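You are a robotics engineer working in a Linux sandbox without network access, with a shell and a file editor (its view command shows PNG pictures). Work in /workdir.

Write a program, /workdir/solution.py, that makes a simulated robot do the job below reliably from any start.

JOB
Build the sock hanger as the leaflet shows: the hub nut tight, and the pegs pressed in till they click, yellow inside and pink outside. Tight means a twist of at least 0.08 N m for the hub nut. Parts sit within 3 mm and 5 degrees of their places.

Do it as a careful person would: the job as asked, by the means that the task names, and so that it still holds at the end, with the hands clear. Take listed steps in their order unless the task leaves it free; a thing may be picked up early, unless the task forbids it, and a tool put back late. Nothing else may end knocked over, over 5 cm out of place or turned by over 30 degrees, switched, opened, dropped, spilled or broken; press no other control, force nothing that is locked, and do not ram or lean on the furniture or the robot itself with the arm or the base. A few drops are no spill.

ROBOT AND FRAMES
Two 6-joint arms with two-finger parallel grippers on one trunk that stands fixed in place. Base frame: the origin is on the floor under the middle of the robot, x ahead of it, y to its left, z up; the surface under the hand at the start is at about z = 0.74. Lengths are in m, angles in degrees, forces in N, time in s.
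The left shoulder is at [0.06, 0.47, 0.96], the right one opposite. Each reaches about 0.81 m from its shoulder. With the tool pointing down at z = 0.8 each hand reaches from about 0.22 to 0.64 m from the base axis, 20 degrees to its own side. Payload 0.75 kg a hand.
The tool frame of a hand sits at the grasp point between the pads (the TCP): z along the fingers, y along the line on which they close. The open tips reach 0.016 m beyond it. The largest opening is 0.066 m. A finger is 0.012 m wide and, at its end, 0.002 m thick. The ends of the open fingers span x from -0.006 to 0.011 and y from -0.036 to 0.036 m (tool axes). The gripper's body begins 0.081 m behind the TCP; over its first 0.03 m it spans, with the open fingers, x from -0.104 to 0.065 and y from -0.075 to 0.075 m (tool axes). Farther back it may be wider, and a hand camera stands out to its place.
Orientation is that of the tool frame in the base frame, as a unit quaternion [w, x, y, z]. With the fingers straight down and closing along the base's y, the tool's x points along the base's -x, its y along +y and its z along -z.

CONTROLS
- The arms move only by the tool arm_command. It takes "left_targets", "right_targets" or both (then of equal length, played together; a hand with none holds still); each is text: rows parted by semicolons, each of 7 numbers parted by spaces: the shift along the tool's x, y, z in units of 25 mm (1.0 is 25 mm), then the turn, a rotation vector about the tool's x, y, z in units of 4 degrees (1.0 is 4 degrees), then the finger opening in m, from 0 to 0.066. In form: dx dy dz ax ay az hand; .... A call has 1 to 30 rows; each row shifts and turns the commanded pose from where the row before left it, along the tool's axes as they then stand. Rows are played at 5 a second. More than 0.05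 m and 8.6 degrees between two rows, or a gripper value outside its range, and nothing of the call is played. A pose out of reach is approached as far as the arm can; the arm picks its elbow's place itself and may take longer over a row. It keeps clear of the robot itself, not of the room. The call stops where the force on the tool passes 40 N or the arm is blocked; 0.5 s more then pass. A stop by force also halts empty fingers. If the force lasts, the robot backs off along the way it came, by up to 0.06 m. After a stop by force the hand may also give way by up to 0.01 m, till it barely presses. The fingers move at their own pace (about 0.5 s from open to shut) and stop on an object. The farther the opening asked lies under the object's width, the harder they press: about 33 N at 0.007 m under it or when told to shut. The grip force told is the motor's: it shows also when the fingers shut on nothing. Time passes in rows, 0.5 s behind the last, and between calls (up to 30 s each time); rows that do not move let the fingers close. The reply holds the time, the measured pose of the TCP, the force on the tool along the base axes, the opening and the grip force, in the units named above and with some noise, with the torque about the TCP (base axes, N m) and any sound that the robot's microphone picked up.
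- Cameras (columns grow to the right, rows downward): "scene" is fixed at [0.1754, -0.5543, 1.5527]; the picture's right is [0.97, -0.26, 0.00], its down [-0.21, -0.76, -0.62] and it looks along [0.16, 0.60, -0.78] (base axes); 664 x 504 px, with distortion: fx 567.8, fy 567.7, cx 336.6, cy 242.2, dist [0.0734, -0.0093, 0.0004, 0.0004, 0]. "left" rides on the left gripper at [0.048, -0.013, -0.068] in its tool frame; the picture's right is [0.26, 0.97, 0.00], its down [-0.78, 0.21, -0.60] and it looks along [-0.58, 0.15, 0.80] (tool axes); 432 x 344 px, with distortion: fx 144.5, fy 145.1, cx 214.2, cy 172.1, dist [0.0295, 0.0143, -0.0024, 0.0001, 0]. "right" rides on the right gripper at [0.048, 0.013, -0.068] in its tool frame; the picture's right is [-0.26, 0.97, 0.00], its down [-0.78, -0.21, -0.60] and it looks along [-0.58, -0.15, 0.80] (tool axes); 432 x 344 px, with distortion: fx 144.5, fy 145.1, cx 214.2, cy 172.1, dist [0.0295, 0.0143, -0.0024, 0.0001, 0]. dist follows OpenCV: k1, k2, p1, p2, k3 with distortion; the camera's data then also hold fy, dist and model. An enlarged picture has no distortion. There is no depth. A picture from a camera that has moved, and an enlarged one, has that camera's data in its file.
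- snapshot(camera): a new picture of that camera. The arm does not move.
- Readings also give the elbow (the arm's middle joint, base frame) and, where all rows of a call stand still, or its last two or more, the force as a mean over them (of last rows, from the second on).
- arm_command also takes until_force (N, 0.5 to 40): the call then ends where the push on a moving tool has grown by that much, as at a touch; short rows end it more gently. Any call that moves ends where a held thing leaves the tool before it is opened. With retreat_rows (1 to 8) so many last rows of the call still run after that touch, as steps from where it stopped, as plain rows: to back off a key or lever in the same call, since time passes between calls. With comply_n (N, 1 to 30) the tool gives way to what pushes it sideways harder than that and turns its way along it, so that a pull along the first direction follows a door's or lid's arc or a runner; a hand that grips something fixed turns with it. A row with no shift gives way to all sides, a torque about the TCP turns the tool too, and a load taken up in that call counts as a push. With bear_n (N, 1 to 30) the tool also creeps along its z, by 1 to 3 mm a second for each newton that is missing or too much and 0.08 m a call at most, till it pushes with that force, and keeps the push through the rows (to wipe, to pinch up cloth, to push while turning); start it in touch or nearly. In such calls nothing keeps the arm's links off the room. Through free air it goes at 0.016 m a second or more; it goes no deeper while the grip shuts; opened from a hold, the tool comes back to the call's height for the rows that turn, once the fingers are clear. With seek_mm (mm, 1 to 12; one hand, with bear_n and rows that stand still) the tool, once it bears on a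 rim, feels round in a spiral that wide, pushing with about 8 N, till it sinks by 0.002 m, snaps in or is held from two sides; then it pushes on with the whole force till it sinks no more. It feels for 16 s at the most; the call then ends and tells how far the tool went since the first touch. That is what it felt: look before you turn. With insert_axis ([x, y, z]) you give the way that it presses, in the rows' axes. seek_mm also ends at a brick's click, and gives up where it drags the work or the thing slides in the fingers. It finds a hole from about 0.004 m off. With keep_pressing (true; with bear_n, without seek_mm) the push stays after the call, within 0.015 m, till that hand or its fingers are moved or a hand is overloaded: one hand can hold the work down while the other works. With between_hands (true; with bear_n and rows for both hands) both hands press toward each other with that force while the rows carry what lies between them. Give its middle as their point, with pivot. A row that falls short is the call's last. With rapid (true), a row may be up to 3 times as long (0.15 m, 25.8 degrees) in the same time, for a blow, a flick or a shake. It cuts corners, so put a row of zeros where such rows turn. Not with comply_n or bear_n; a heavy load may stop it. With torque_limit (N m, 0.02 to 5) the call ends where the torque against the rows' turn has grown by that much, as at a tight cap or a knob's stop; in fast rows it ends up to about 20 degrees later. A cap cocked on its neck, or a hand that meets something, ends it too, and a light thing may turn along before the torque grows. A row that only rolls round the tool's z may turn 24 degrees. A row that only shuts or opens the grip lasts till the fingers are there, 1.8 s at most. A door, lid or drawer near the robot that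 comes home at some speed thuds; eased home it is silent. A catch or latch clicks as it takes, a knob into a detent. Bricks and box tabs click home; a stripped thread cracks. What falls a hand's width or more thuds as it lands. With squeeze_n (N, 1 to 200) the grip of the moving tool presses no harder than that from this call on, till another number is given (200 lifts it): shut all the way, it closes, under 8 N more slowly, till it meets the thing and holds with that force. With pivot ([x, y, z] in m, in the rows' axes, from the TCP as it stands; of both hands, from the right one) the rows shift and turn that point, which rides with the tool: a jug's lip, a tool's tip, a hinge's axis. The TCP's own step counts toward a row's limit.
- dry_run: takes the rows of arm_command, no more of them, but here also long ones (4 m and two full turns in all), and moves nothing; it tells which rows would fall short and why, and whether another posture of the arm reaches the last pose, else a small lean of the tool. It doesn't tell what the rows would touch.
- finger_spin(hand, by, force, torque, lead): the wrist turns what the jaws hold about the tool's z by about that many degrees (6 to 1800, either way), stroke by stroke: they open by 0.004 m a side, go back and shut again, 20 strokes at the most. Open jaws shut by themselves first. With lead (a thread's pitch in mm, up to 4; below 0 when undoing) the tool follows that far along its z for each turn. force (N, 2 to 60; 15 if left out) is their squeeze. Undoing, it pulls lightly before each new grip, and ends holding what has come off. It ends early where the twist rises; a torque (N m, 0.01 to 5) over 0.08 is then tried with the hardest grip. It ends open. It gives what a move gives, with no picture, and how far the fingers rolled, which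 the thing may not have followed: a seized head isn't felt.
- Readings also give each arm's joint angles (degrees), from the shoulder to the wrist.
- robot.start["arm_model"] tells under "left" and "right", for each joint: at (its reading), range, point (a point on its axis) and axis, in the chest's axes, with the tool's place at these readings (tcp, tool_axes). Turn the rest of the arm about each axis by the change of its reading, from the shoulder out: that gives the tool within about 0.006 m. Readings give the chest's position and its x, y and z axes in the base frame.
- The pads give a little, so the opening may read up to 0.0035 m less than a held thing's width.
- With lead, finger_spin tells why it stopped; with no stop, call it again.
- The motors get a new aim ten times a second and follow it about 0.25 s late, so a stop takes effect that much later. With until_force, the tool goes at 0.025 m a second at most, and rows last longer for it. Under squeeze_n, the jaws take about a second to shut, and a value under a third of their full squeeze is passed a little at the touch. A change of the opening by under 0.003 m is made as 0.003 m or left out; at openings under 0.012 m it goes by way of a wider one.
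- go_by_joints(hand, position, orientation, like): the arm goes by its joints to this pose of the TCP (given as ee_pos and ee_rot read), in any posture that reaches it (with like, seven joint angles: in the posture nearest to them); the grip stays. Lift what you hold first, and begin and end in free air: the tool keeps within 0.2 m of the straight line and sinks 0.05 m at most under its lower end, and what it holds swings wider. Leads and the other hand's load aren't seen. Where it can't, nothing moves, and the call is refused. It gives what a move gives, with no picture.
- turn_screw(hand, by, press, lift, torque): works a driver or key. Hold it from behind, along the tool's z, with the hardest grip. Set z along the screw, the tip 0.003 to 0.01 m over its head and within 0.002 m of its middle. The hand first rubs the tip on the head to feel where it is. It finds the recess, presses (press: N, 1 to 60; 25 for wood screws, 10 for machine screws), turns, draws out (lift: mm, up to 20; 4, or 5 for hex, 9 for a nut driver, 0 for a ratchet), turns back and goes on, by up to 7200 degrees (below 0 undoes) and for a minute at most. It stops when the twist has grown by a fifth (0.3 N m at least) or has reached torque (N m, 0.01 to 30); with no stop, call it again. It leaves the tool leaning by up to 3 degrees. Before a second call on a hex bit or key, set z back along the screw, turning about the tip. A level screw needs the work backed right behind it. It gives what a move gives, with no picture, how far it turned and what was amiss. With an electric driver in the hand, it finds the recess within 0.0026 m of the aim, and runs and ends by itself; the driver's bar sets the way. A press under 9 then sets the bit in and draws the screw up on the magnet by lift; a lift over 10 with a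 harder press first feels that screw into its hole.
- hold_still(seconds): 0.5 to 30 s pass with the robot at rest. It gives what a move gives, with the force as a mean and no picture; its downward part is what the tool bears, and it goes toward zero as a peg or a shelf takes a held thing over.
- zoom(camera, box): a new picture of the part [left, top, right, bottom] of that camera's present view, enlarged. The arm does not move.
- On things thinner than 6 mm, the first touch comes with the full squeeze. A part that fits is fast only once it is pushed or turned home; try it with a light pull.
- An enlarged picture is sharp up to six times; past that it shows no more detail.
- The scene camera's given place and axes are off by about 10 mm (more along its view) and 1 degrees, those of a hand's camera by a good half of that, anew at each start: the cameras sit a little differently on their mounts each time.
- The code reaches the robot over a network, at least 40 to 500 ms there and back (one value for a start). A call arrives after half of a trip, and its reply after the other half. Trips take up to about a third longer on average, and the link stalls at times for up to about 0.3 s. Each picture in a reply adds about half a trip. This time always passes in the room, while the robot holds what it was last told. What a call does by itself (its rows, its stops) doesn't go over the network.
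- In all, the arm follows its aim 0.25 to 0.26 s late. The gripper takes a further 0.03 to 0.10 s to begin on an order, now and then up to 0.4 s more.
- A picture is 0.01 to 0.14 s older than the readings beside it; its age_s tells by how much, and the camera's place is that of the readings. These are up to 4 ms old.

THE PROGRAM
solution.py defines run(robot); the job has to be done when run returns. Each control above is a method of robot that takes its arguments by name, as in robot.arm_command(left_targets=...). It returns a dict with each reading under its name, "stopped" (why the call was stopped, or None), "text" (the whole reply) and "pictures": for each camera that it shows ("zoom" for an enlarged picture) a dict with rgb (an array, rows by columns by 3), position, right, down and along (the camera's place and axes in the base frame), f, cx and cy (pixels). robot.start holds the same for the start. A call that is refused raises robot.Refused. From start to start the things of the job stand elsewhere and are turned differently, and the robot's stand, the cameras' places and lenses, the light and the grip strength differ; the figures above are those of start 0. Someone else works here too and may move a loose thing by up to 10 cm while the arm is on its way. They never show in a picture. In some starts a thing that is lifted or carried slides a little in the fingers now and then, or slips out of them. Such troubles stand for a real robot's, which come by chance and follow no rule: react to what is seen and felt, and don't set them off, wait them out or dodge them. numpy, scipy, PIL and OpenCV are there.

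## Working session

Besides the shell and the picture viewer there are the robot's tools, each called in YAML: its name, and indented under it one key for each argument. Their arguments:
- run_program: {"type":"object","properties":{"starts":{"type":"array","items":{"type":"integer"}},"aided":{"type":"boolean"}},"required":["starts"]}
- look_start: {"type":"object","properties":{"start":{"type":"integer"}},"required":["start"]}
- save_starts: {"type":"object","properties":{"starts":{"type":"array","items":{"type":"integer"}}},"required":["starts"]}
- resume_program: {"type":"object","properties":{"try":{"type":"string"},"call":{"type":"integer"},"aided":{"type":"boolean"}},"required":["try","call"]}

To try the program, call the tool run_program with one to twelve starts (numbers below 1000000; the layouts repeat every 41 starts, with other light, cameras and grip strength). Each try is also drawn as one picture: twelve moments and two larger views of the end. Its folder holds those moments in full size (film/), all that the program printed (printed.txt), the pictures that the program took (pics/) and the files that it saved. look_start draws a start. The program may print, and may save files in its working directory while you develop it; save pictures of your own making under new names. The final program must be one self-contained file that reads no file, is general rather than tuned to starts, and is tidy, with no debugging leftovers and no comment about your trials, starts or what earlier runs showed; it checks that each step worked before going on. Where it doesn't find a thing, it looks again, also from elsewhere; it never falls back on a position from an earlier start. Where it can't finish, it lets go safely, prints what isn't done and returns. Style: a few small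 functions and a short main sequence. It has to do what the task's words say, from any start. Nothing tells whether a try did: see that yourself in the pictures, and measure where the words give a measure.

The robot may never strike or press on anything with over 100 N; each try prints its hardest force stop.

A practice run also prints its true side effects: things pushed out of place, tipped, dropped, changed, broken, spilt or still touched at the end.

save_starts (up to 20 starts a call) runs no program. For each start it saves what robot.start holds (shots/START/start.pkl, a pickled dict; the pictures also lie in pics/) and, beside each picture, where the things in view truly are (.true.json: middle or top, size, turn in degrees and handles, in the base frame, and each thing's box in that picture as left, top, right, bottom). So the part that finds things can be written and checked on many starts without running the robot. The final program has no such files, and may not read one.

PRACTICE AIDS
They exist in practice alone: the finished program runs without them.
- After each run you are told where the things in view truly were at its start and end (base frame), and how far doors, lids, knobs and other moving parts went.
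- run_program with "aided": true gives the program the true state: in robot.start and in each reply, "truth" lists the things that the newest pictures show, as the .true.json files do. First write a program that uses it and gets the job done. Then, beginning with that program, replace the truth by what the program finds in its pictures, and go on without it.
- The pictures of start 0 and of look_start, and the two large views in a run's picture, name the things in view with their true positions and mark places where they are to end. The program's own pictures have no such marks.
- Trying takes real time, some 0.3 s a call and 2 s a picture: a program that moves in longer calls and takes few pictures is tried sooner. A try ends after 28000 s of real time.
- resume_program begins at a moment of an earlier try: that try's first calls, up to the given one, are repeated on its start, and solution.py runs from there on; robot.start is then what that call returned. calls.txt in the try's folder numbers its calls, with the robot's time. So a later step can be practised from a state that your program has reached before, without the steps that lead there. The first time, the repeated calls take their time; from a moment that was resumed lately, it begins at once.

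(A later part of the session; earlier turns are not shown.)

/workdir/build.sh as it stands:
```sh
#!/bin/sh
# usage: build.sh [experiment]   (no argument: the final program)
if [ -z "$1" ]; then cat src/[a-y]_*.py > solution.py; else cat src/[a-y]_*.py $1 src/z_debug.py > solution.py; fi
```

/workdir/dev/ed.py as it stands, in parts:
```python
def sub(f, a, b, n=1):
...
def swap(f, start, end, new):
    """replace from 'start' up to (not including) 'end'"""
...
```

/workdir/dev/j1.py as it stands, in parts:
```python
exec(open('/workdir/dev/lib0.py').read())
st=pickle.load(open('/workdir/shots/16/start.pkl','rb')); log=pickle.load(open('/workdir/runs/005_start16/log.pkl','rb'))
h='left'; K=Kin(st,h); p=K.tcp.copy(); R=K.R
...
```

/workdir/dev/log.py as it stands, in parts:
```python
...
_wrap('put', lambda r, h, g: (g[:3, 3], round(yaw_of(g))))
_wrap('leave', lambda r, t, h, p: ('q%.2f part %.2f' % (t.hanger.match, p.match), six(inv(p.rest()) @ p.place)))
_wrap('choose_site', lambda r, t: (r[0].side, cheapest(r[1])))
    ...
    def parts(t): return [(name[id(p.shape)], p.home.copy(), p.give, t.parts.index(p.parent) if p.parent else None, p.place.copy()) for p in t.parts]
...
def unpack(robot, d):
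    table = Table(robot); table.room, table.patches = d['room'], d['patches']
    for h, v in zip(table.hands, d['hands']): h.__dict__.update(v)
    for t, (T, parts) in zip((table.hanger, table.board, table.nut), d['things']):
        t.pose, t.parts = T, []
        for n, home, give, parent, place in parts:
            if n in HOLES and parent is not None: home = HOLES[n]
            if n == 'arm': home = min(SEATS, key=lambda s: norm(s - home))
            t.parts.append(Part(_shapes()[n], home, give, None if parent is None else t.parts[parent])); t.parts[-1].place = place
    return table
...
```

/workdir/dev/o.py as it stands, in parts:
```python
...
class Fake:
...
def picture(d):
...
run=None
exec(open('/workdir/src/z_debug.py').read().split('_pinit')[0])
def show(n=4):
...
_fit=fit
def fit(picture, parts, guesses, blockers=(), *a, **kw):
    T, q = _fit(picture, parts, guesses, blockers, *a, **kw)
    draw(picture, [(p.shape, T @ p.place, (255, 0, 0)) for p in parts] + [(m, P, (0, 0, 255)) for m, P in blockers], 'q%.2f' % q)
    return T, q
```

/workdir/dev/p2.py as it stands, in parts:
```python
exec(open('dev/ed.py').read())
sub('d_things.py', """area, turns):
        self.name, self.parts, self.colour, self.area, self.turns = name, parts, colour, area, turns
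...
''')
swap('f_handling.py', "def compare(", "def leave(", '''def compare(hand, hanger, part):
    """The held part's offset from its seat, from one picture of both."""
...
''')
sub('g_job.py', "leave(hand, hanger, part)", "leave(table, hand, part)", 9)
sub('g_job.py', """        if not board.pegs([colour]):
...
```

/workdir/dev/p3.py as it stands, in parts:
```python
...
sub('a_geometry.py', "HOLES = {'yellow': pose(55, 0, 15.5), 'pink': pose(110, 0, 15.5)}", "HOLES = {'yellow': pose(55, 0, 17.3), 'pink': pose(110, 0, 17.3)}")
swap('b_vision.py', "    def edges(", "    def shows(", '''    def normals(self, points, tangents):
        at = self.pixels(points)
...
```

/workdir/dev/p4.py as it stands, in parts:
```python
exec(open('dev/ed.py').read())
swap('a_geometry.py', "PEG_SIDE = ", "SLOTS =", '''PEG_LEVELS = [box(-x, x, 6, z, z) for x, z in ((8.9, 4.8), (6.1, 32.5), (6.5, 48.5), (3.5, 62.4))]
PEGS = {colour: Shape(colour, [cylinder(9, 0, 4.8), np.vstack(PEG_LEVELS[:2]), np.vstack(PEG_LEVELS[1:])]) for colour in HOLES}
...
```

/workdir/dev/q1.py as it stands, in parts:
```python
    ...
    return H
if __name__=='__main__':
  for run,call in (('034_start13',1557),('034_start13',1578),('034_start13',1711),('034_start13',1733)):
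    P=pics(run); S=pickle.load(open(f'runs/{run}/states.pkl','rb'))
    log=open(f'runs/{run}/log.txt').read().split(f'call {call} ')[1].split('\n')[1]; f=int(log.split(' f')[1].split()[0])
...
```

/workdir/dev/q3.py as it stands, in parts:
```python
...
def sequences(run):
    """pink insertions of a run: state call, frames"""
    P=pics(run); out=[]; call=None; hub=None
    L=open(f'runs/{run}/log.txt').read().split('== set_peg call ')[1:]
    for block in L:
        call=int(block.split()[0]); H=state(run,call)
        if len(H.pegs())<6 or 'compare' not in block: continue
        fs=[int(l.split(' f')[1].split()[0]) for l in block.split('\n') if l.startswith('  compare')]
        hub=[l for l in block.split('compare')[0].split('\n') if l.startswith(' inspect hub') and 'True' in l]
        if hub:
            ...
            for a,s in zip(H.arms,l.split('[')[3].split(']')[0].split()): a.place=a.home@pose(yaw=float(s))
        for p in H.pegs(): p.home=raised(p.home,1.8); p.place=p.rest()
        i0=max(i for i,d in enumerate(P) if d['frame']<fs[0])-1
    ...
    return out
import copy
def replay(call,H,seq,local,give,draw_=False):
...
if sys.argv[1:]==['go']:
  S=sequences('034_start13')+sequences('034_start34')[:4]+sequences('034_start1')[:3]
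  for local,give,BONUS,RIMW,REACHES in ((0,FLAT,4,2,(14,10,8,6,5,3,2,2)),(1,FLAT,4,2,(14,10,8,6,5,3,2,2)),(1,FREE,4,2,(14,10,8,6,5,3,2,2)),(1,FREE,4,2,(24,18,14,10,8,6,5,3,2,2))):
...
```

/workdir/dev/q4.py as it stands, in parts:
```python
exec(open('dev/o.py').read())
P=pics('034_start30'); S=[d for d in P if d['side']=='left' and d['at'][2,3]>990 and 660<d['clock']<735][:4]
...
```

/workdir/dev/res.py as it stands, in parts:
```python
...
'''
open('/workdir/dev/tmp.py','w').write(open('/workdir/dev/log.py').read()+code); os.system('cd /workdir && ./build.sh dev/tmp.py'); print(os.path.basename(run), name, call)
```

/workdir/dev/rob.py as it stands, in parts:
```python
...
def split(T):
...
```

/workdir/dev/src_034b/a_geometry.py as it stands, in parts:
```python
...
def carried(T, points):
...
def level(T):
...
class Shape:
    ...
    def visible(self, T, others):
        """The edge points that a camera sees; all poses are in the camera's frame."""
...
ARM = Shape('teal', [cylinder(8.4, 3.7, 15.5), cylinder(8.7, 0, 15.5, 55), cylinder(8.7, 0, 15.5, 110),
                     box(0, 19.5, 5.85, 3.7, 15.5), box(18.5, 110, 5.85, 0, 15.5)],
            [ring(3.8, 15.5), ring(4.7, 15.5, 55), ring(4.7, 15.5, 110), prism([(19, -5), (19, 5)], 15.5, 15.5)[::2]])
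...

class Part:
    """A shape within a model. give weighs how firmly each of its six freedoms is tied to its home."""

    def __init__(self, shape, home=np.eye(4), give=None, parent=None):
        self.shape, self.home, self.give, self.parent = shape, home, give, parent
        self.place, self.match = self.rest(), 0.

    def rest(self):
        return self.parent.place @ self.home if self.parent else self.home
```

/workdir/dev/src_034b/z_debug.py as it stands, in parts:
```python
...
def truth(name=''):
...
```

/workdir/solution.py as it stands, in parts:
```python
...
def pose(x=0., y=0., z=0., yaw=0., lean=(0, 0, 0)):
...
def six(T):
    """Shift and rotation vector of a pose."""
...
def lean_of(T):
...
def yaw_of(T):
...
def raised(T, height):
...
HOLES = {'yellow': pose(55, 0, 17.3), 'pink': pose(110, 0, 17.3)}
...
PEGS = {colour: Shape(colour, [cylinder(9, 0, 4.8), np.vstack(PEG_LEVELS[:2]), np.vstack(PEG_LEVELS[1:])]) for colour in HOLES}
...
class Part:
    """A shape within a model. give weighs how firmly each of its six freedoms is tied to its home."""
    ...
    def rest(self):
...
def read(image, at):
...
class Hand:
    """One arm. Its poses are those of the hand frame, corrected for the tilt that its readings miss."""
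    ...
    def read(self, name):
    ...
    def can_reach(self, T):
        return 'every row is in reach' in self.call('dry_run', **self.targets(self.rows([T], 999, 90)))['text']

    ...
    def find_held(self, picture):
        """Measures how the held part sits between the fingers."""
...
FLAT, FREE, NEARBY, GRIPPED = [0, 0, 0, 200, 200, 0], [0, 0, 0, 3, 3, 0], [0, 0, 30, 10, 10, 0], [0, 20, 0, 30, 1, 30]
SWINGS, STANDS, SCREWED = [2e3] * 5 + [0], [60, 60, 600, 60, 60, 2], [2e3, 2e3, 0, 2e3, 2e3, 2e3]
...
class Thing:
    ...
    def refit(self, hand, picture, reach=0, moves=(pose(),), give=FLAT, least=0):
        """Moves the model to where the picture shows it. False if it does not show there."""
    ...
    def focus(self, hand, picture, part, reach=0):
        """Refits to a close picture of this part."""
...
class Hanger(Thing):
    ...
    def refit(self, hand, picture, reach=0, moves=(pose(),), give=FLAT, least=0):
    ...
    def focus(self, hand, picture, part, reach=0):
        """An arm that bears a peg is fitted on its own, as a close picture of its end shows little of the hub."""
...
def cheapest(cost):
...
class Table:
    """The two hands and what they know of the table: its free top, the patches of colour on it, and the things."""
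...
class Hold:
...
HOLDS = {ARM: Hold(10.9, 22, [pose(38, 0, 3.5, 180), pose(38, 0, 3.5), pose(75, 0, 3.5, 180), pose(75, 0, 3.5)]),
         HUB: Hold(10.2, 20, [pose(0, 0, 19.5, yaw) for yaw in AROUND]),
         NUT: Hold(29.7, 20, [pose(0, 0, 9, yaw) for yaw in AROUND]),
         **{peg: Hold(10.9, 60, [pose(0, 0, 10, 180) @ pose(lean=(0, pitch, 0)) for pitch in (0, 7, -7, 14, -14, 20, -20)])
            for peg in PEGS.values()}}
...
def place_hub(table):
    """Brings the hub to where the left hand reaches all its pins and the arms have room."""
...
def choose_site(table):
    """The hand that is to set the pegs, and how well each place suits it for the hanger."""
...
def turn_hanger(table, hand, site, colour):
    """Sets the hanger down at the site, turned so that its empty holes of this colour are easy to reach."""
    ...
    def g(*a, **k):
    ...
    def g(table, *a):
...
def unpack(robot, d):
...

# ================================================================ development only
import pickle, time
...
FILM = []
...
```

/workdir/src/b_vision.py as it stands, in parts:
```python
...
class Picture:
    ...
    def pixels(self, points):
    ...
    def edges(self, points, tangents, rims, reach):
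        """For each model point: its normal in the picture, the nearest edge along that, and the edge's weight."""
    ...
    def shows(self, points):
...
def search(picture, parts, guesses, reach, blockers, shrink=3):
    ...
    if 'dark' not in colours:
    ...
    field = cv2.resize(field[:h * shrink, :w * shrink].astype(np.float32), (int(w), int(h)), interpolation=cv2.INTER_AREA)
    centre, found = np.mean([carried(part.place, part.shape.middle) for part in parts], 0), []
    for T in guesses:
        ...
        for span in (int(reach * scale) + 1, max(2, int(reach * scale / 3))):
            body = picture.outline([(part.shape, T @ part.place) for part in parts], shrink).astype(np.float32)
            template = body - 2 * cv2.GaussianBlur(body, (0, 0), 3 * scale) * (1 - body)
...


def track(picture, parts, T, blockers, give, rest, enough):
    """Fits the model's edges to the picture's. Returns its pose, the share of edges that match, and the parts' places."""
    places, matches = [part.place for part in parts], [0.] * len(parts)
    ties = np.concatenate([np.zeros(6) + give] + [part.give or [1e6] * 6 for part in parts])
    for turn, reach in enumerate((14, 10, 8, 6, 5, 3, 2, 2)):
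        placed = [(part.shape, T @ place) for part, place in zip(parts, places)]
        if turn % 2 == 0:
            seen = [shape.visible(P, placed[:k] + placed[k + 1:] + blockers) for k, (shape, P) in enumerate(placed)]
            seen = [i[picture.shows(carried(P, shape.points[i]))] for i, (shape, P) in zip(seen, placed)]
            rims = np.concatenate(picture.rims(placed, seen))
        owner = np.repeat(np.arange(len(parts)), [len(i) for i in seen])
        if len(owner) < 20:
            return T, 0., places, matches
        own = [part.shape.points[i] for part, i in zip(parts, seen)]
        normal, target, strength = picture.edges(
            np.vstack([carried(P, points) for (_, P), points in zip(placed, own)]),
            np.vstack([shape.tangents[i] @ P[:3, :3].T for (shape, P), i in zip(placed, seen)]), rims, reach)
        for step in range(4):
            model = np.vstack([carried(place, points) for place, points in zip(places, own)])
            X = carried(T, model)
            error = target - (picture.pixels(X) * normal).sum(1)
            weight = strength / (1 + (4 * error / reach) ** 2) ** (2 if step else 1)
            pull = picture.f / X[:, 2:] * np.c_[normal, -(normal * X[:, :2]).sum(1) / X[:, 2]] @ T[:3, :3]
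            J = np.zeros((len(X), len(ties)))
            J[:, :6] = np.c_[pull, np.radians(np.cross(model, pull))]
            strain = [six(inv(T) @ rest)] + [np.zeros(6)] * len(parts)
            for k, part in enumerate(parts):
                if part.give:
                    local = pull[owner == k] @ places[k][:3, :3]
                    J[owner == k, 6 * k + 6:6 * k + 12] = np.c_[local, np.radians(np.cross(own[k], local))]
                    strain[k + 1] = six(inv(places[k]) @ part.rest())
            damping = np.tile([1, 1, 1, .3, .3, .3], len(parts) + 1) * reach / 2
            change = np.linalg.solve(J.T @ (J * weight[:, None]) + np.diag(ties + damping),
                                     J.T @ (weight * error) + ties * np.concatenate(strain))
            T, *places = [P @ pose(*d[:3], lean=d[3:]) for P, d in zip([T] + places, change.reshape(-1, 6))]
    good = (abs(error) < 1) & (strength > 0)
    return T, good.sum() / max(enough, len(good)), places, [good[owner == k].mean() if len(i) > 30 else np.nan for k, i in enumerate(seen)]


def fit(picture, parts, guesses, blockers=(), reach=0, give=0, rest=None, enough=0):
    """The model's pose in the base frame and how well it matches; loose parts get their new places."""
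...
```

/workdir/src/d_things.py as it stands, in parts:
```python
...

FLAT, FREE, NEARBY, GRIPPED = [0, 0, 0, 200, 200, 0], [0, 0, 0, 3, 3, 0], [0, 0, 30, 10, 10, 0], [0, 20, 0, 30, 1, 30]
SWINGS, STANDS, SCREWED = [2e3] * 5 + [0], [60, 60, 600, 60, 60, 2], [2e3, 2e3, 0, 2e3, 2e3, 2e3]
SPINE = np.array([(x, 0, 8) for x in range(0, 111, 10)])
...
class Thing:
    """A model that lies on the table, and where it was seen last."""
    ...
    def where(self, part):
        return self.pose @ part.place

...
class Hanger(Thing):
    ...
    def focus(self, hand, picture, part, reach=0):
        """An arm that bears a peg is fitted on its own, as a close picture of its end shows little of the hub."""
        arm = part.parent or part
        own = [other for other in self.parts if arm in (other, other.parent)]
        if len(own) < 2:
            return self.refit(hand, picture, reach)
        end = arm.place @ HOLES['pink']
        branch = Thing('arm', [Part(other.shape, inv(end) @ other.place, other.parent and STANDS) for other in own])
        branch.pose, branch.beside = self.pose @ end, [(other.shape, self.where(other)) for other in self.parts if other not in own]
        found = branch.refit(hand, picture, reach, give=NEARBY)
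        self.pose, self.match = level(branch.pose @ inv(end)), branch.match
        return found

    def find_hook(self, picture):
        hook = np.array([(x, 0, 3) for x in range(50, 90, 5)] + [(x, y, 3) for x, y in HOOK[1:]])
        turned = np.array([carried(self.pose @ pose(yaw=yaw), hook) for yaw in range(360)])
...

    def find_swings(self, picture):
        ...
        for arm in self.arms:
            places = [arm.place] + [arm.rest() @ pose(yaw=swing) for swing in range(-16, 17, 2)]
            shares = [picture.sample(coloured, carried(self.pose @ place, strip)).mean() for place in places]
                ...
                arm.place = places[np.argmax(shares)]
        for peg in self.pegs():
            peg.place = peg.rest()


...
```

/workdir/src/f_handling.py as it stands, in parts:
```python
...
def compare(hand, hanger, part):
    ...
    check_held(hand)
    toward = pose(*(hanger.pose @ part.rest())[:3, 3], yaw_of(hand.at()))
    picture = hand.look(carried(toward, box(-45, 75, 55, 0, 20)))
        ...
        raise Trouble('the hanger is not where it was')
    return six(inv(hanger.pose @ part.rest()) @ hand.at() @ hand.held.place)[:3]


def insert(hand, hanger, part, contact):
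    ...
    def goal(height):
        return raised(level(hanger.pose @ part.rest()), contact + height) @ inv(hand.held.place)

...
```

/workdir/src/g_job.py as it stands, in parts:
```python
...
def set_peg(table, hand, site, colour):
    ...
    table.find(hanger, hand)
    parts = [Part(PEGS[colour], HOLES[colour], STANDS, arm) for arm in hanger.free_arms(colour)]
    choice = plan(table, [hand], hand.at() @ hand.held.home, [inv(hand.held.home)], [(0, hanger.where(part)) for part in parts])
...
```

```bash
cd /workdir; cat > dev/s1.py <<'EOF'
import pickle,time,sys
src=open('solution.py').read().split('# ================================================================ development only')[0]
exec(src); FILM=[]; np.set_printoptions(precision=1, suppress=True, linewidth=220)
class R:
    class Refused(Exception): pass
    start=pickle.load(open('shots/16/start.pkl','rb'))
    def dry_run(s,**k): return {'text':'every row is in reach'}
def load(run,k):
    S=pickle.load(open(f'runs/{run}/states.pkl','rb')); s=S[k] if isinstance(k,int) else [x for x in S if x[0]==k][0]
    return unpack(R(),s[2]),s
Table.find=lambda *a,**k:None; Table.survey=lambda *a,**k:None; Table.use=lambda s,h:h
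def take(h,th,p,g): print('   take',h.side,th.name,th.pose[:2,3],round(yaw_of(th.pose)),'lean',round(norm(lean_of(g))))
def put(h,g): print('   put',g[:2,3],round(yaw_of(g)))
if __name__=='__main__':
  for n in (0,1,13,26,30,34):
    t,s=load(f'034_start{n}',0); t0=time.time(); print(n,t.hanger.pose[:2,3]); place_hub(t); print('  %.1fs'%(time.time()-t0))
  for n in (1,13,34):
    t,s=load(f'034_start{n}','set_peg'); t0=time.time(); h,site=choose_site(t); print(n,h.side,cheapest(site))
    for c in HOLES: turn_hanger(t,h,site,c)
    print('  %.1fs'%(time.time()-t0))
EOF
python dev/s1.py
cat > dev/s2.py <<'EOF'
exec(open('dev/q3.py').read().split('import copy')[0].replace("p.home=raised(p.home,1.8)","p.home=HOLES[p.shape.colour]"))
for call,H,seq in sequences('034_start13')+sequences('034_start34')[:4]+sequences('034_start1')[:3]:
    held=Part(PEGS['pink'],inv(HOLDS[PEGS['pink']].grips[0]),GRIPPED); out=[]
    for i,d in enumerate(seq):
        p=picture(d); h=Fake(d); h.held=held; h.straighten=level
        if i==0:
            ok=H.refit(h,p,25,give=FREE); tip=d['at']@held.place
            part=Part(PEGS['pink'],HOLES['pink'],STANDS,min(H.arms,key=lambda a:norm((H.pose@a.place@HOLES['pink']-tip)[:2,3])))
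        else: Hand.find_held(h,p); ok=H.focus(h,p,part)
        out.append(f"{int(ok)} q{H.match:.2f} {six(inv(H.pose@part.rest())@d['at']@held.place)[:3]}")
    print(call,' | '.join(out))
EOF
python dev/s2.py | cut -c1-220
```

```text
0 [367.3  28.5]
   take left hub [367.3  28.5] -47 lean 0
   put [380.  85.] -50
  0.7s
1 [ 363.3 -111.7]
   take left hub [ 363.3 -111.7] 27 lean 32
   put [385. 320.] 90
  0.4s
13 [601.2 180.3]
   take left hub [601.2 180.3] -100 lean 16
   put [580. 435.] 0
  0.4s
26 [594.  107.9]
   take left hub [594.  107.9] 108 lean 32
   put [425. 465.] 70
  0.4s
30 [348.8 -43.5]
   take left hub [348.8 -43.5] 81 lean 8
   put [355.  95.] 20
  0.8s
34 [410.7 123.1]
   take left hub [410.7 123.1] 61 lean 0
   put [380. 205.] -30
  0.9s
  choose_site f0 t0 right [ 350. -100.  748.]
1 right [ 350. -100.  748.]
   take left hub [399.9 279.7] 53 lean 30
   put [350. -95.] 123
   take right hub [350. -95.] 160 lean 0
   put [ 350. -100.] 113
  1.0s
  choose_site f0 t0 right [410.  50. 748.]
13 right [410.  50. 748.]
   take left hub [467.5 171.4] 53 lean 0
   put [410.  50.] -25
   take left hub [410.  50.] 50 lean 0
   put [410.  50.] -25
  2.1s
  choose_site f0 t0 right [ 545. -230.  748.]
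34 right [ 545. -230.  748.]
   take right hub [382.1 156.9] -23 lean 46
   put [ 550. -230.] -52
   take right hub [ 550. -230.] -30 lean 0
   put [ 550. -230.] -52
  0.9s
1521 1 q0.71 [-3.6  9.7 73.3] | 1 q0.56 [-3.3  8.4 71. ] | 1 q0.50 [-2.2  0.6 21. ]
1557 1 q0.87 [-7.7  4.1 74.1] | 1 q0.83 [-8.2  2.  71.4]
1578 1 q0.89 [-10.2   3.1  74.6] | 1 q0.87 [-10.8   1.4  72.2] | 1 q0.67 [ 0.9  0.4 24.5] | 1 q0.70 [ 0.1 -0.1  6.9] | 1 q0.69 [ 0.2 -0.3  4. ]
1613 1 q0.82 [-2.9 11.  73. ] | 1 q0.81 [-5.3 10.1 72.7] | 1 q0.83 [ 2.7 -2.8 21.9] | 1 q0.80 [ 0.5 -0.   4.9]
1661 1 q0.82 [-6.2  6.5 74.3] | 1 q0.76 [-8.6  5.7 73.1] | 1 q0.61 [-1.  -1.7 23.1] | 1 q0.64 [-1.8 -1.   5.7]
1040 1 q0.90 [-14.   -5.8  61.9] | 1 q0.87 [-15.2  -6.9  61.2] | 1 q0.60 [-7.1 -2.5 22.7] | 1 q0.59 [-6.3 -0.2  7.7] | 1 q0.64 [-6.3 -0.1  5.7]
1124 1 q0.72 [-14.9 -21.8  68.3] | 1 q0.86 [-14.6 -23.3  68.3]
1159 1 q0.86 [-9.8 -8.5 68.9] | 1 q0.89 [ -8.6 -10.6  68.7] | 1 q0.88 [ 4.4 -2.  22.7] | 1 q0.73 [-0.8  0.5  8.7]
1190 1 q0.73 [ 1.5  7.3 66.1] | 1 q0.52 [ 3.   7.5 66.9] | 1 q0.51 [-1.7 -5.1 22. ] | 1 q0.51 [-0.6  0.3  9. ]
1035 1 q0.85 [ 4.3  1.7 62.6] | 1 q0.75 [ 3.2 -0.3 59.1] | 1 q0.74 [-1.1  1.1 20.7] | 1 q0.82 [-0.2 -0.   8.5] | 1 q0.86 [-0.3  0.1  5. ]
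1084 1 q0.86 [ 9.1 11.7 62.7] | 1 q0.65 [ 8.  10.8 58.3] | 1 q0.75 [-3.1  0.4 19.8] | 1 q0.74 [1.5 0.7 6.2] | 1 q0.80 [0.  0.1 2.5]
1168 1 q0.88 [-3.5  5.5 57.1] | 1 q0.61 [-3.9  5.5 53.9] | 1 q0.71 [ 7.4  0.8 23.7] | 1 q0.77 [-0.4 -0.2  6.4] | 1 q0.80 [-0.4 -0.2  2.3]
```

```bash
cd /workdir; cat > dev/s2.py <<'EOF'
exec(open('dev/q3.py').read().split('import copy')[0].replace("p.home=raised(p.home,1.8)","p.home=HOLES[p.shape.colour]"))
import copy
S=sequences('034_start13')+sequences('034_start34')[:4]+sequences('034_start1')[:2]
def go(call,H,seq,show_=False):
    global fit
    held=Part(PEGS['pink'],inv(HOLDS[PEGS['pink']].grips[0]),GRIPPED); out=[]; keep=H.pose,[p.place for p in H.parts]
    for i,d in enumerate(seq):
        p=picture(d); h=Fake(d); h.held=held; h.straighten=level; fit=_fit
        if i==0:
            if not hasattr(H,'done'): H.refit(h,p,25,give=FREE); H.done=1; keep=H.pose,[p.place for p in H.parts]
            tip=d['at']@held.place
            part=Part(PEGS['pink'],HOLES['pink'],STANDS,min(H.arms,key=lambda a:norm((H.pose@a.place@HOLES['pink']-tip)[:2,3]))); continue
        Hand.find_held(h,p); fit=fit0 if show_ else _fit; ok=H.focus(h,p,part)
        out.append(f"q{H.match:.2f} {six(inv(H.pose@part.rest())@d['at']@held.place)[:3]}")
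    H.pose=keep[0]
    print(call,' | '.join(out))
if sys.argv[1:]==['ties']:
  for NEARBY in ([0,0,30,3,3,0],[0,0,5,3,3,0],[0,0,0,3,3,0]):
    print(NEARBY)
    for s in S: go(*s)
if sys.argv[1:]==['show']:
  for k in (0,4,5,8): go(*S[k],True)
  show()
EOF
python dev/s2.py ties | cut -c1-220 & python dev/s2.py show; wait
```

```text
1521 q0.56 [-3.3  8.4 71. ] | q0.50 [-2.2  0.6 21. ]
1661 q0.76 [-8.6  5.7 73.1] | q0.61 [-1.  -1.7 23.1] | q0.64 [-1.8 -1.   5.7]
1040 q0.87 [-15.2  -6.9  61.2] | q0.60 [-7.1 -2.5 22.7] | q0.59 [-6.3 -0.2  7.7] | q0.64 [-6.3 -0.1  5.7]
1190 q0.52 [ 3.   7.5 66.9] | q0.51 [-1.7 -5.1 22. ] | q0.51 [-0.6  0.3  9. ]
[0, 0, 30, 3, 3, 0]
1521 q0.57 [-3.4  8.5 71. ] | q0.49 [-3.1  0.8 21.2]
1557 q0.83 [-8.2  2.  71.4]
1578 q0.88 [-10.8   1.4  72.2] | q0.65 [ 0.9  0.4 24.5] | q0.71 [ 0.1 -0.   6.9] | q0.70 [ 0.2 -0.2  4.1]
1613 q0.82 [-5.3 10.1 72.7] | q0.82 [ 2.6 -2.8 21.9] | q0.81 [0.5 0.  5. ]
1661 q0.77 [-8.5  5.7 73.1] | q0.71 [ 0.1 -1.8 23.1] | q0.65 [-0.9 -1.   5.7]
1040 q0.84 [-14.7  -6.9  61.1] | q0.60 [-7.1 -2.4 22.6] | q0.57 [-6.2 -0.2  7.6] | q0.56 [-6.4 -0.7  5.6]
1124 q0.90 [-14.6 -23.3  68.3]
1159 q0.89 [ -8.6 -10.6  68.7] | q0.87 [ 4.4 -2.  22.7] | q0.73 [-0.8  0.5  8.8]
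1190 q0.53 [ 2.9  7.5 66.9] | q0.49 [-1.6 -5.1 22. ] | q0.51 [-0.6  0.3  9.1]
1035 q0.74 [ 3.2 -0.3 59.1] | q0.73 [-1.1  1.1 20.7] | q0.84 [-0.2 -0.   8.5] | q0.88 [-0.3  0.1  5. ]
1084 q0.66 [ 8.  10.8 58.3] | q0.73 [-3.1  0.5 19.8] | q0.76 [1.9 0.4 6.1] | q0.84 [-0.1  0.1  2.4]
[0, 0, 5, 3, 3, 0]
1521 q0.57 [-3.4  8.5 71.1] | q0.49 [-3.   0.8 21.3]
1557 q0.83 [-8.1  2.  71.1]
1578 q0.87 [-10.7   1.4  72. ] | q0.64 [ 0.9  0.4 24.5] | q0.69 [ 0.2 -0.1  7.3] | q0.67 [ 0.2 -0.4  4.8]
1613 q0.81 [-5.3 10.1 72.6] | q0.84 [ 2.6 -2.8 21.7] | q0.82 [0.5 0.  5.1]
1661 q0.77 [-8.5  5.7 73. ] | q0.70 [ 0.  -1.8 23.1] | q0.67 [ 0.1 -0.9  5. ]
1040 q0.84 [-14.7  -6.8  61.2] | q0.62 [-6.7 -2.1 23.3] | q0.55 [-6.1 -0.8  8.3] | q0.56 [-6.2 -0.5  6.5]
1124 q0.90 [-14.7 -23.3  68.3]
1159 q0.89 [ -8.6 -10.6  68.7] | q0.88 [ 4.4 -2.  22.6] | q0.74 [-0.8  0.5  8.7]
1190 q0.53 [ 2.8  7.6 67.4] | q0.47 [-0.5 -2.9 22.4] | q0.51 [-0.5  0.5  9.4]
1035 q0.75 [ 3.2 -0.3 59.2] | q0.69 [-1.   1.1 21.1] | q0.80 [-0.2  0.1  9.4] | q0.85 [-0.2  0.2  6.1]
1084 q0.70 [ 8.  10.9 59.3] | q0.84 [-3.1  0.5 21.2] | q0.80 [1.4 0.8 8.4] | q0.83 [-0.   0.5  5.4]
[0, 0, 0, 3, 3, 0]
1521 q0.54 [-2.9  8.5 69.9] | q0.50 [-2.8  0.8 20.9]
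1557 q0.83 [-8.1  2.  70.8]
1578 q0.88 [-10.7   1.4  71.8] | q0.65 [ 0.9  0.5 24.7] | q0.69 [0.3 0.  8.9] | q0.65 [ 0.3 -0.4  5.8]
1613 q0.81 [-5.3 10.1 72.5] | q0.84 [ 2.7 -2.8 21.5] | q0.80 [0.5 0.1 5.2]
1661 q0.78 [-8.5  5.6 72.9] | q0.70 [ 0.1 -1.8 23.1] | q0.72 [-2.3 -0.8  1. ]
1040 q0.84 [-14.8  -6.9  61. ] | q0.66 [-5.2 -1.5 26. ] | q0.54 [-5.9 -0.7  8.8] | q0.54 [-6.  -0.4  6.8]
1124 q0.75 [-14.8 -23.3  69.3]
1159 q0.89 [ -8.5 -10.6  68.6] | q0.88 [ 4.4 -2.  22.6] | q0.73 [-0.8  0.5  8.6]
1190 q0.52 [ 2.7  7.6 67.9] | q0.49 [-1.7 -5.1 22.3] | q0.50 [-0.6  0.4  9.2]
1035 q0.74 [ 3.2 -0.2 59.4] | q0.69 [-0.9  1.1 21.5] | q0.79 [-0.2  0.1  9.6] | q0.85 [-0.2  0.2  3.8]
1084 q0.85 [ 8.1 11.3 62.2] | q0.87 [-3.1  0.6 22.9] | q0.78 [1.4 0.9 9.6] | q0.79 [-0.   0.5  5.6]
```

View /workdir/dev/a.png

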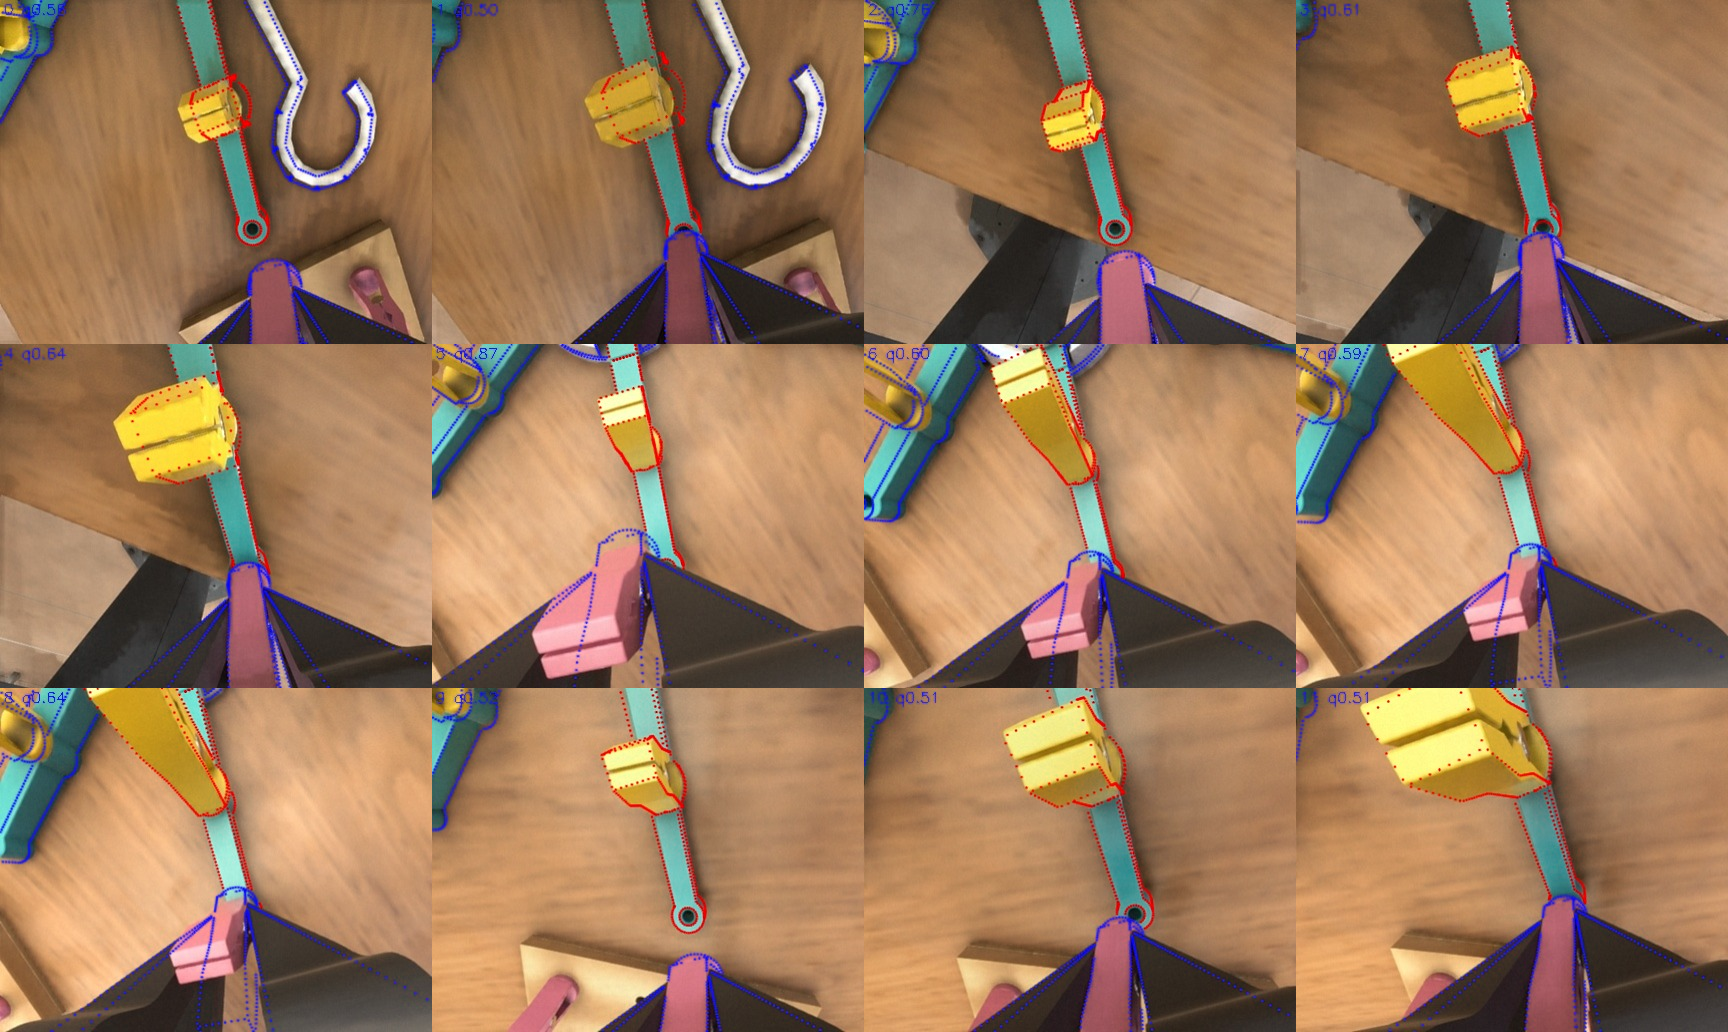

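```bash
cd /workdir; cat > /tmp/e.py <<'EOF'
exec(open('dev/ed.py').read())
swap('a_geometry.py', "class Part:", None, '''class Part:
    """A shape placed in a model or on a parent part. give weighs how firmly its six freedoms are tied to its home."""

    def __init__(self, shape, home=np.eye(4), give=None, parent=None):
        self.shape, self.home, self.give, self.parent = shape, home, give, parent
        self.place, self.match = home, 0.

    def in_model(self):
        return self.parent.place @ self.place if self.parent else self.place


''')
sub('b_vision.py', "carried(part.place, part.shape.middle)", "carried(part.in_model(), part.shape.middle)")
sub('b_vision.py', "[(part.shape, T @ part.place) for part in parts], shrink", "[(part.shape, T @ part.in_model()) for part in parts], shrink")
swap('b_vision.py', "def track(", "def fit(", '''def track(picture, parts, T, blockers, give, rest, enough):
    """Fits the model's edges to the picture's. Returns its pose, the share of edges that match, and the parts' places."""
    def in_model():
        return [place if k < 0 else places[k] @ place for k, place in zip(parents, places)]

    places, parents = [part.place for part in parts], np.array([parts.index(part.parent) if part.parent else -1 for part in parts])
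    ties = np.concatenate([np.zeros(6) + give] + [part.give or [1e6] * 6 for part in parts])
    for turn, reach in enumerate((14, 10, 8, 6, 5, 3, 2, 2)):
        placed = [(part.shape, T @ P) for part, P in zip(parts, in_model())]
        if turn % 2 == 0:
            seen = [shape.visible(P, placed[:k] + placed[k + 1:] + blockers) for k, (shape, P) in enumerate(placed)]
            seen = [i[picture.shows(carried(P, shape.points[i]))] for i, (shape, P) in zip(seen, placed)]
            rims = np.concatenate(picture.rims(placed, seen))
        owner = np.repeat(np.arange(len(parts)), [len(i) for i in seen])
        if len(owner) < 20:
            return T, 0., places, [0.] * len(parts)
        own = [part.shape.points[i] for part, i in zip(parts, seen)]
        normal, target, strength = picture.edges(
            np.vstack([carried(P, points) for (_, P), points in zip(placed, own)]),
            np.vstack([shape.tangents[i] @ P[:3, :3].T for (shape, P), i in zip(placed, seen)]), rims, reach)
        for step in range(4):
            model = np.vstack([carried(P, points) for P, points in zip(in_model(), own)])
            X = carried(T, model)
            error = target - (picture.pixels(X) * normal).sum(1)
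            weight = strength / (1 + (4 * error / reach) ** 2) ** (2 if step else 1)
            pull = picture.f / X[:, 2:] * np.c_[normal, -(normal * X[:, :2]).sum(1) / X[:, 2]] @ T[:3, :3]
            J = np.zeros((len(X), len(ties)))
            J[:, :6] = np.c_[pull, np.radians(np.cross(model, pull))]
            strain = [six(inv(T) @ rest)] + [np.zeros(6)] * len(parts)
            for k, (part, P) in enumerate(zip(parts, in_model())):
                if part.give:
                    rides = (owner == k) | (parents[owner] == k)
                    local = pull[rides] @ P[:3, :3]
                    J[rides, 6 * k + 6:6 * k + 12] = np.c_[local, np.radians(np.cross(carried(inv(P), model[rides]), local))]
                    strain[k + 1] = six(inv(places[k]) @ part.home)
            damping = np.tile([1, 1, 1, .3, .3, .3], len(parts) + 1) * reach / 2
            change = np.linalg.solve(J.T @ (J * weight[:, None]) + np.diag(ties + damping),
                                     J.T @ (weight * error) + ties * np.concatenate(strain))
            T, *places = [P @ pose(*d[:3], lean=d[3:]) for P, d in zip([T] + places, change.reshape(-1, 6))]
    good = (abs(error) < 1) & (strength > 0)
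    return T, good.sum() / max(enough, len(good)), places, [good[owner == k].mean() if len(i) > 30 else np.nan for k, i in enumerate(seen)]


''')
sub('d_things.py', "return self.pose @ part.place", "return self.pose @ part.in_model()")
sub('d_things.py', "[arm.rest() @ pose(yaw=swing)", "[arm.home @ pose(yaw=swing)")
sub('d_things.py', "        for peg in self.pegs():\n            peg.place = peg.rest()\n", "")
swap('d_things.py', "        arm = part.parent or part\n", "    def find_hook(", '''        arm = part.parent or part
        pegs = [peg for peg in self.pegs() if peg.parent is arm]
        if not pegs:
            return self.refit(hand, picture, reach)
        end, stem = arm.place @ HOLES['pink'], Part(ARM, inv(HOLES['pink']))
        branch = Thing('arm', [stem] + [Part(peg.shape, peg.home @ pose(yaw=yaw_of(peg.place)), SNAPPED, stem) for peg in pegs])
        branch.pose = self.pose @ end
        branch.beside = [(other.shape, self.where(other)) for other in self.parts if other not in [arm] + pegs]
        found = branch.refit(hand, picture, reach, give=NEARBY)
        self.pose, self.match = level(branch.pose @ inv(end)), branch.match
        return found

''')
sub('d_things.py', "SWINGS, STANDS, SCREWED = [2e3] * 5 + [0], [60, 60, 600, 60, 60, 2], [2e3, 2e3, 0, 2e3, 2e3, 2e3]",
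    "SWINGS, SCREWED = [2e3] * 5 + [0], [2e3, 2e3, 0, 2e3, 2e3, 2e3]\nSTANDS, SNAPPED = [60, 60, 600, 60, 60, 2], [600, 600, 600, 60, 60, 2]")
sub('d_things.py', "[0, 0, 30, 10, 10, 0]", "[0, 0, 8, 4, 4, 0]")
sub('f_handling.py', "(hanger.pose @ part.rest())[:3, 3]", "hanger.where(part)[:3, 3]")
sub('f_handling.py', "inv(hanger.pose @ part.rest())", "inv(hanger.where(part))")
sub('f_handling.py', "level(hanger.pose @ part.rest())", "level(hanger.where(part))")
sub('g_job.py', "Part(PEGS[colour], HOLES[colour], STANDS, arm)", "Part(PEGS[colour], HOLES[colour], SNAPPED, arm)")
sub('z_debug.py', "T @ p.place, (255", "T @ p.in_model(), (255")
import re
def fsub(f,a,b): s=open(f).read(); assert a in s,(f,a); open(f,'w').write(s.replace(a,b))
fsub('dev/log.py', "six(inv(p.rest()) @ p.place)", "six(inv(p.home) @ p.place)")
fsub('dev/log.py', "home = HOLES[n]\n", "home, give, place = HOLES[n], SNAPPED, place if norm((place - HOLES[n])[:3, 3]) < 3 else HOLES[n]\n")
fsub('dev/o.py', "T @ p.place, (255", "T @ p.in_model(), (255")
fsub('dev/q3.py', "p.home=raised(p.home,1.8); p.place=p.rest()", "p.home=p.place=HOLES[p.shape.colour]; p.give=SNAPPED")
fsub('dev/s2.py', "H.pose@part.rest()", "H.where(part)")
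fsub('dev/s2.py', "([0,0,30,3,3,0],[0,0,5,3,3,0],[0,0,0,3,3,0])", "([0,0,8,4,4,0],)")
EOF
python /tmp/e.py; grep -n "rest()" src/*.py dev/log.py; python dev/s2.py ties | cut -c1-220 & python dev/s2.py show >/dev/null; wait
```

```text
[0, 0, 8, 4, 4, 0]
1521 q0.72 [-3.3  8.4 71.2] | q0.64 [-2.3  0.5 21.3]
1557 q0.85 [-8.2  2.  71.4]
1578 q0.88 [-10.8   1.4  72.2] | q0.70 [ 0.8  0.5 24.7] | q0.73 [-0.  -0.1  7. ] | q0.69 [-0.  -0.3  4.6]
1613 q0.82 [-5.2 10.1 72.4] | q0.85 [ 2.8 -2.8 21.5] | q0.81 [0.7 0.  4.9]
1661 q0.80 [-8.7  5.7 73.4] | q0.71 [-0.4 -1.9 23.4] | q0.63 [-0.6 -0.8  5.8]
1040 q0.87 [-15.2  -6.9  61.3] | q0.60 [-6.7 -2.1 23.1] | q0.59 [-6.1 -0.1  8.2] | q0.63 [-6.1  0.1  6.4]
1124 q0.88 [-14.3 -23.2  67.4]
1159 q0.86 [ -8.5 -10.6  68.7] | q0.84 [ 4.4 -2.  22.6] | q0.74 [-0.9  0.6  8.7]
1190 q0.78 [ 3.   7.4 65.8] | q0.70 [-1.2 -5.2 20.7] | q0.74 [-0.4  0.2  7.6]
1035 q0.90 [ 2.8 -0.1 60.6] | q0.87 [-1.4  1.5 21.8] | q0.91 [-0.3 -0.2  9.6] | q0.93 [-0.3 -0.5  6.1]
1084 q0.77 [ 7.9 11.1 60.4] | q0.92 [-3.3  0.5 22.3] | q0.87 [1.4 0.6 9.3] | q0.88 [-0.   0.1  5.7]
```

View /workdir/dev/a.png

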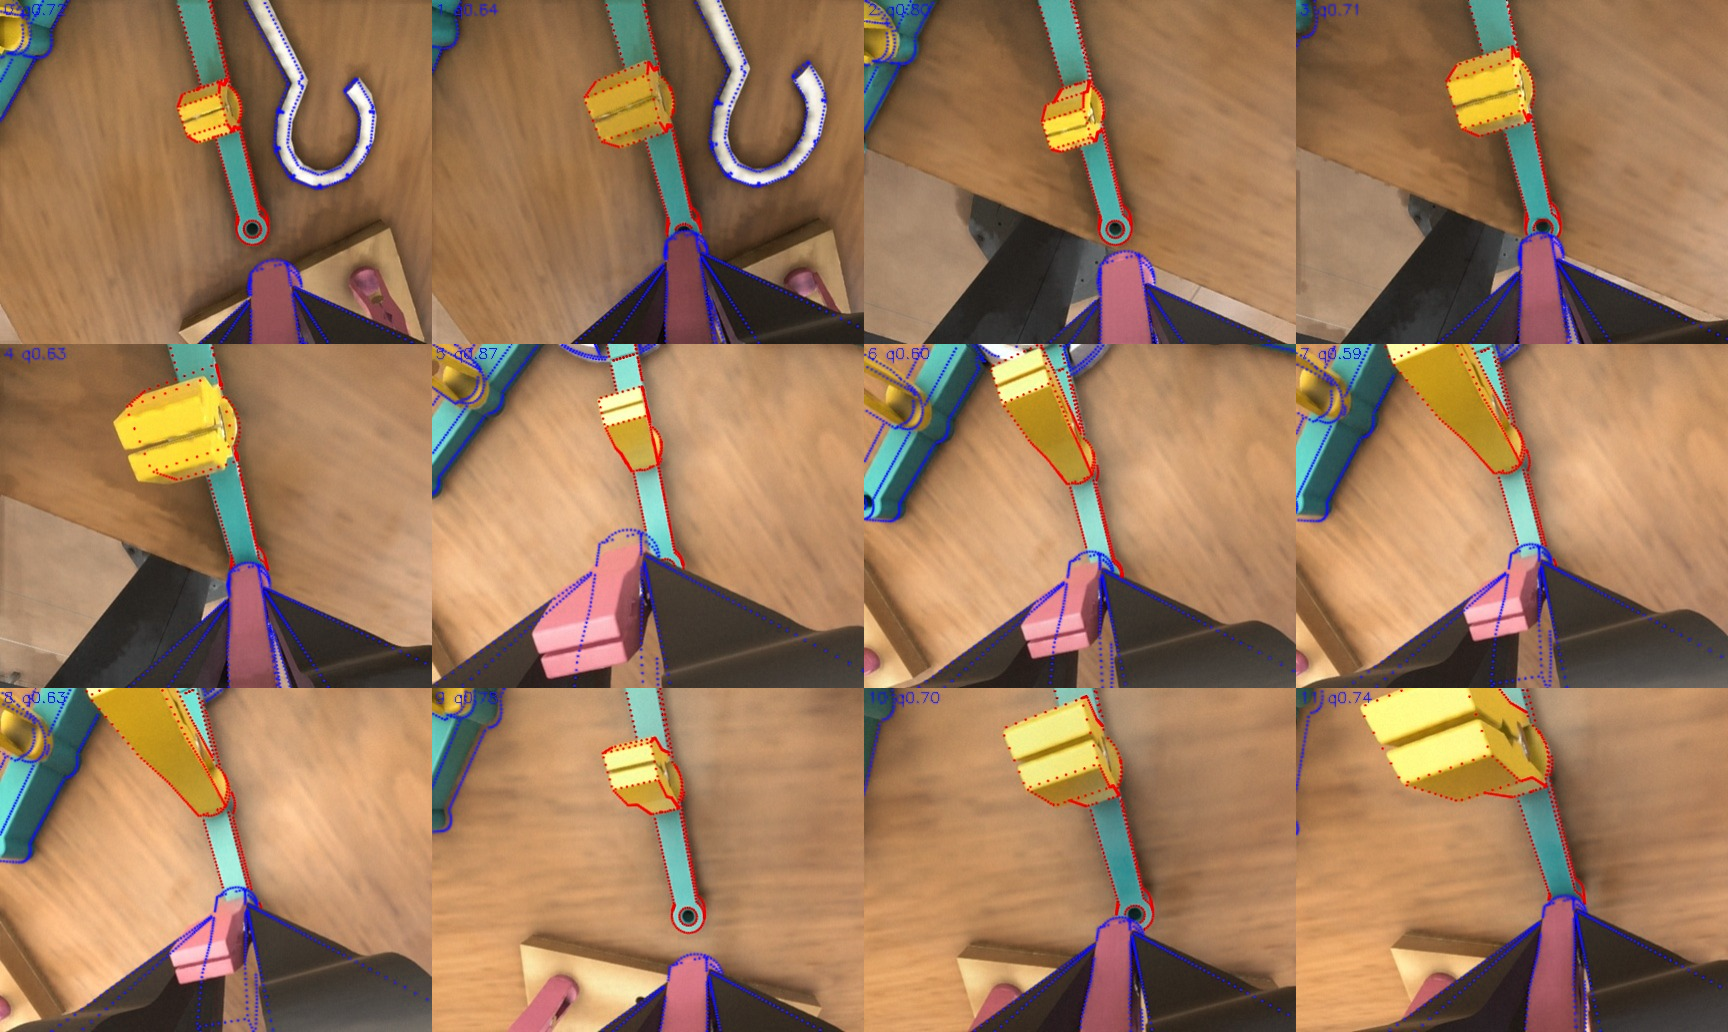

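```bash
cd /workdir; ./build.sh dev/log.py; python dev/s1.py 2>&1 | tail -5; python - <<'EOF'
import pickle
T=pickle.load(open('/workdir/runs/034_start1/truth.pkl','rb'))
for t in T[:9]: print(t)
print(len(T))
EOF
```

```text
   take right hub [382.1 156.9] -23 lean 46
   put [ 550. -230.] -52
   take right hub [ 550. -230.] -30 lean 0
   put [ 550. -230.] -52
  0.9s
{'name': 'hanger hub', 'centre': [0.32, -0.135, 0.755], 'size': [0.086, 0.181, 0.032], 'yaw': 140.0, 'tilt': 0, 'foot_top_z': [0.739, 0.771]}
{'name': 'hanger arm', 'centre': [0.273, -0.127, 0.748], 'size': [0.127, 0.018, 0.016], 'yaw': -160.0, 'tilt': 0, 'foot_top_z': [0.74, 0.756]}
{'name': 'hanger arm', 'centre': [0.287, -0.045, 0.748], 'size': [0.127, 0.018, 0.016], 'yaw': 141.0, 'tilt': 0, 'foot_top_z': [0.74, 0.756]}
{'name': 'hanger arm', 'centre': [0.429, -0.07, 0.748], 'size': [0.127, 0.018, 0.016], 'yaw': 21.0, 'tilt': 0, 'foot_top_z': [0.74, 0.756]}
{'name': 'hanger arm', 'centre': [0.365, -0.016, 0.748], 'size': [0.127, 0.018, 0.016], 'yaw': 81.0, 'tilt': 0, 'foot_top_z': [0.74, 0.756]}
{'name': 'hanger arm', 'centre': [0.415, -0.152, 0.748], 'size': [0.127, 0.018, 0.016], 'yaw': -39.0, 'tilt': 0, 'foot_top_z': [0.74, 0.756]}
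{'name': 'hanger arm', 'centre': [0.337, -0.181, 0.748], 'size': [0.127, 0.018, 0.016], 'yaw': -99.0, 'tilt': 0, 'foot_top_z': [0.74, 0.756]}
{'name': 'yellow hanger peg', 'centre': [0.338, -0.181, 0.783], 'size': [0.018, 0.018, 0.074], 'yaw': -98.0, 'tilt': 0, 'foot_top_z': [0.746, 0.82]}
{'name': 'pink hanger peg', 'centre': [0.374, 0.038, 0.783], 'size': [0.018, 0.018, 0.074], 'yaw': 79.0, 'tilt': 1, 'foot_top_z': [0.746, 0.82]}
16
```

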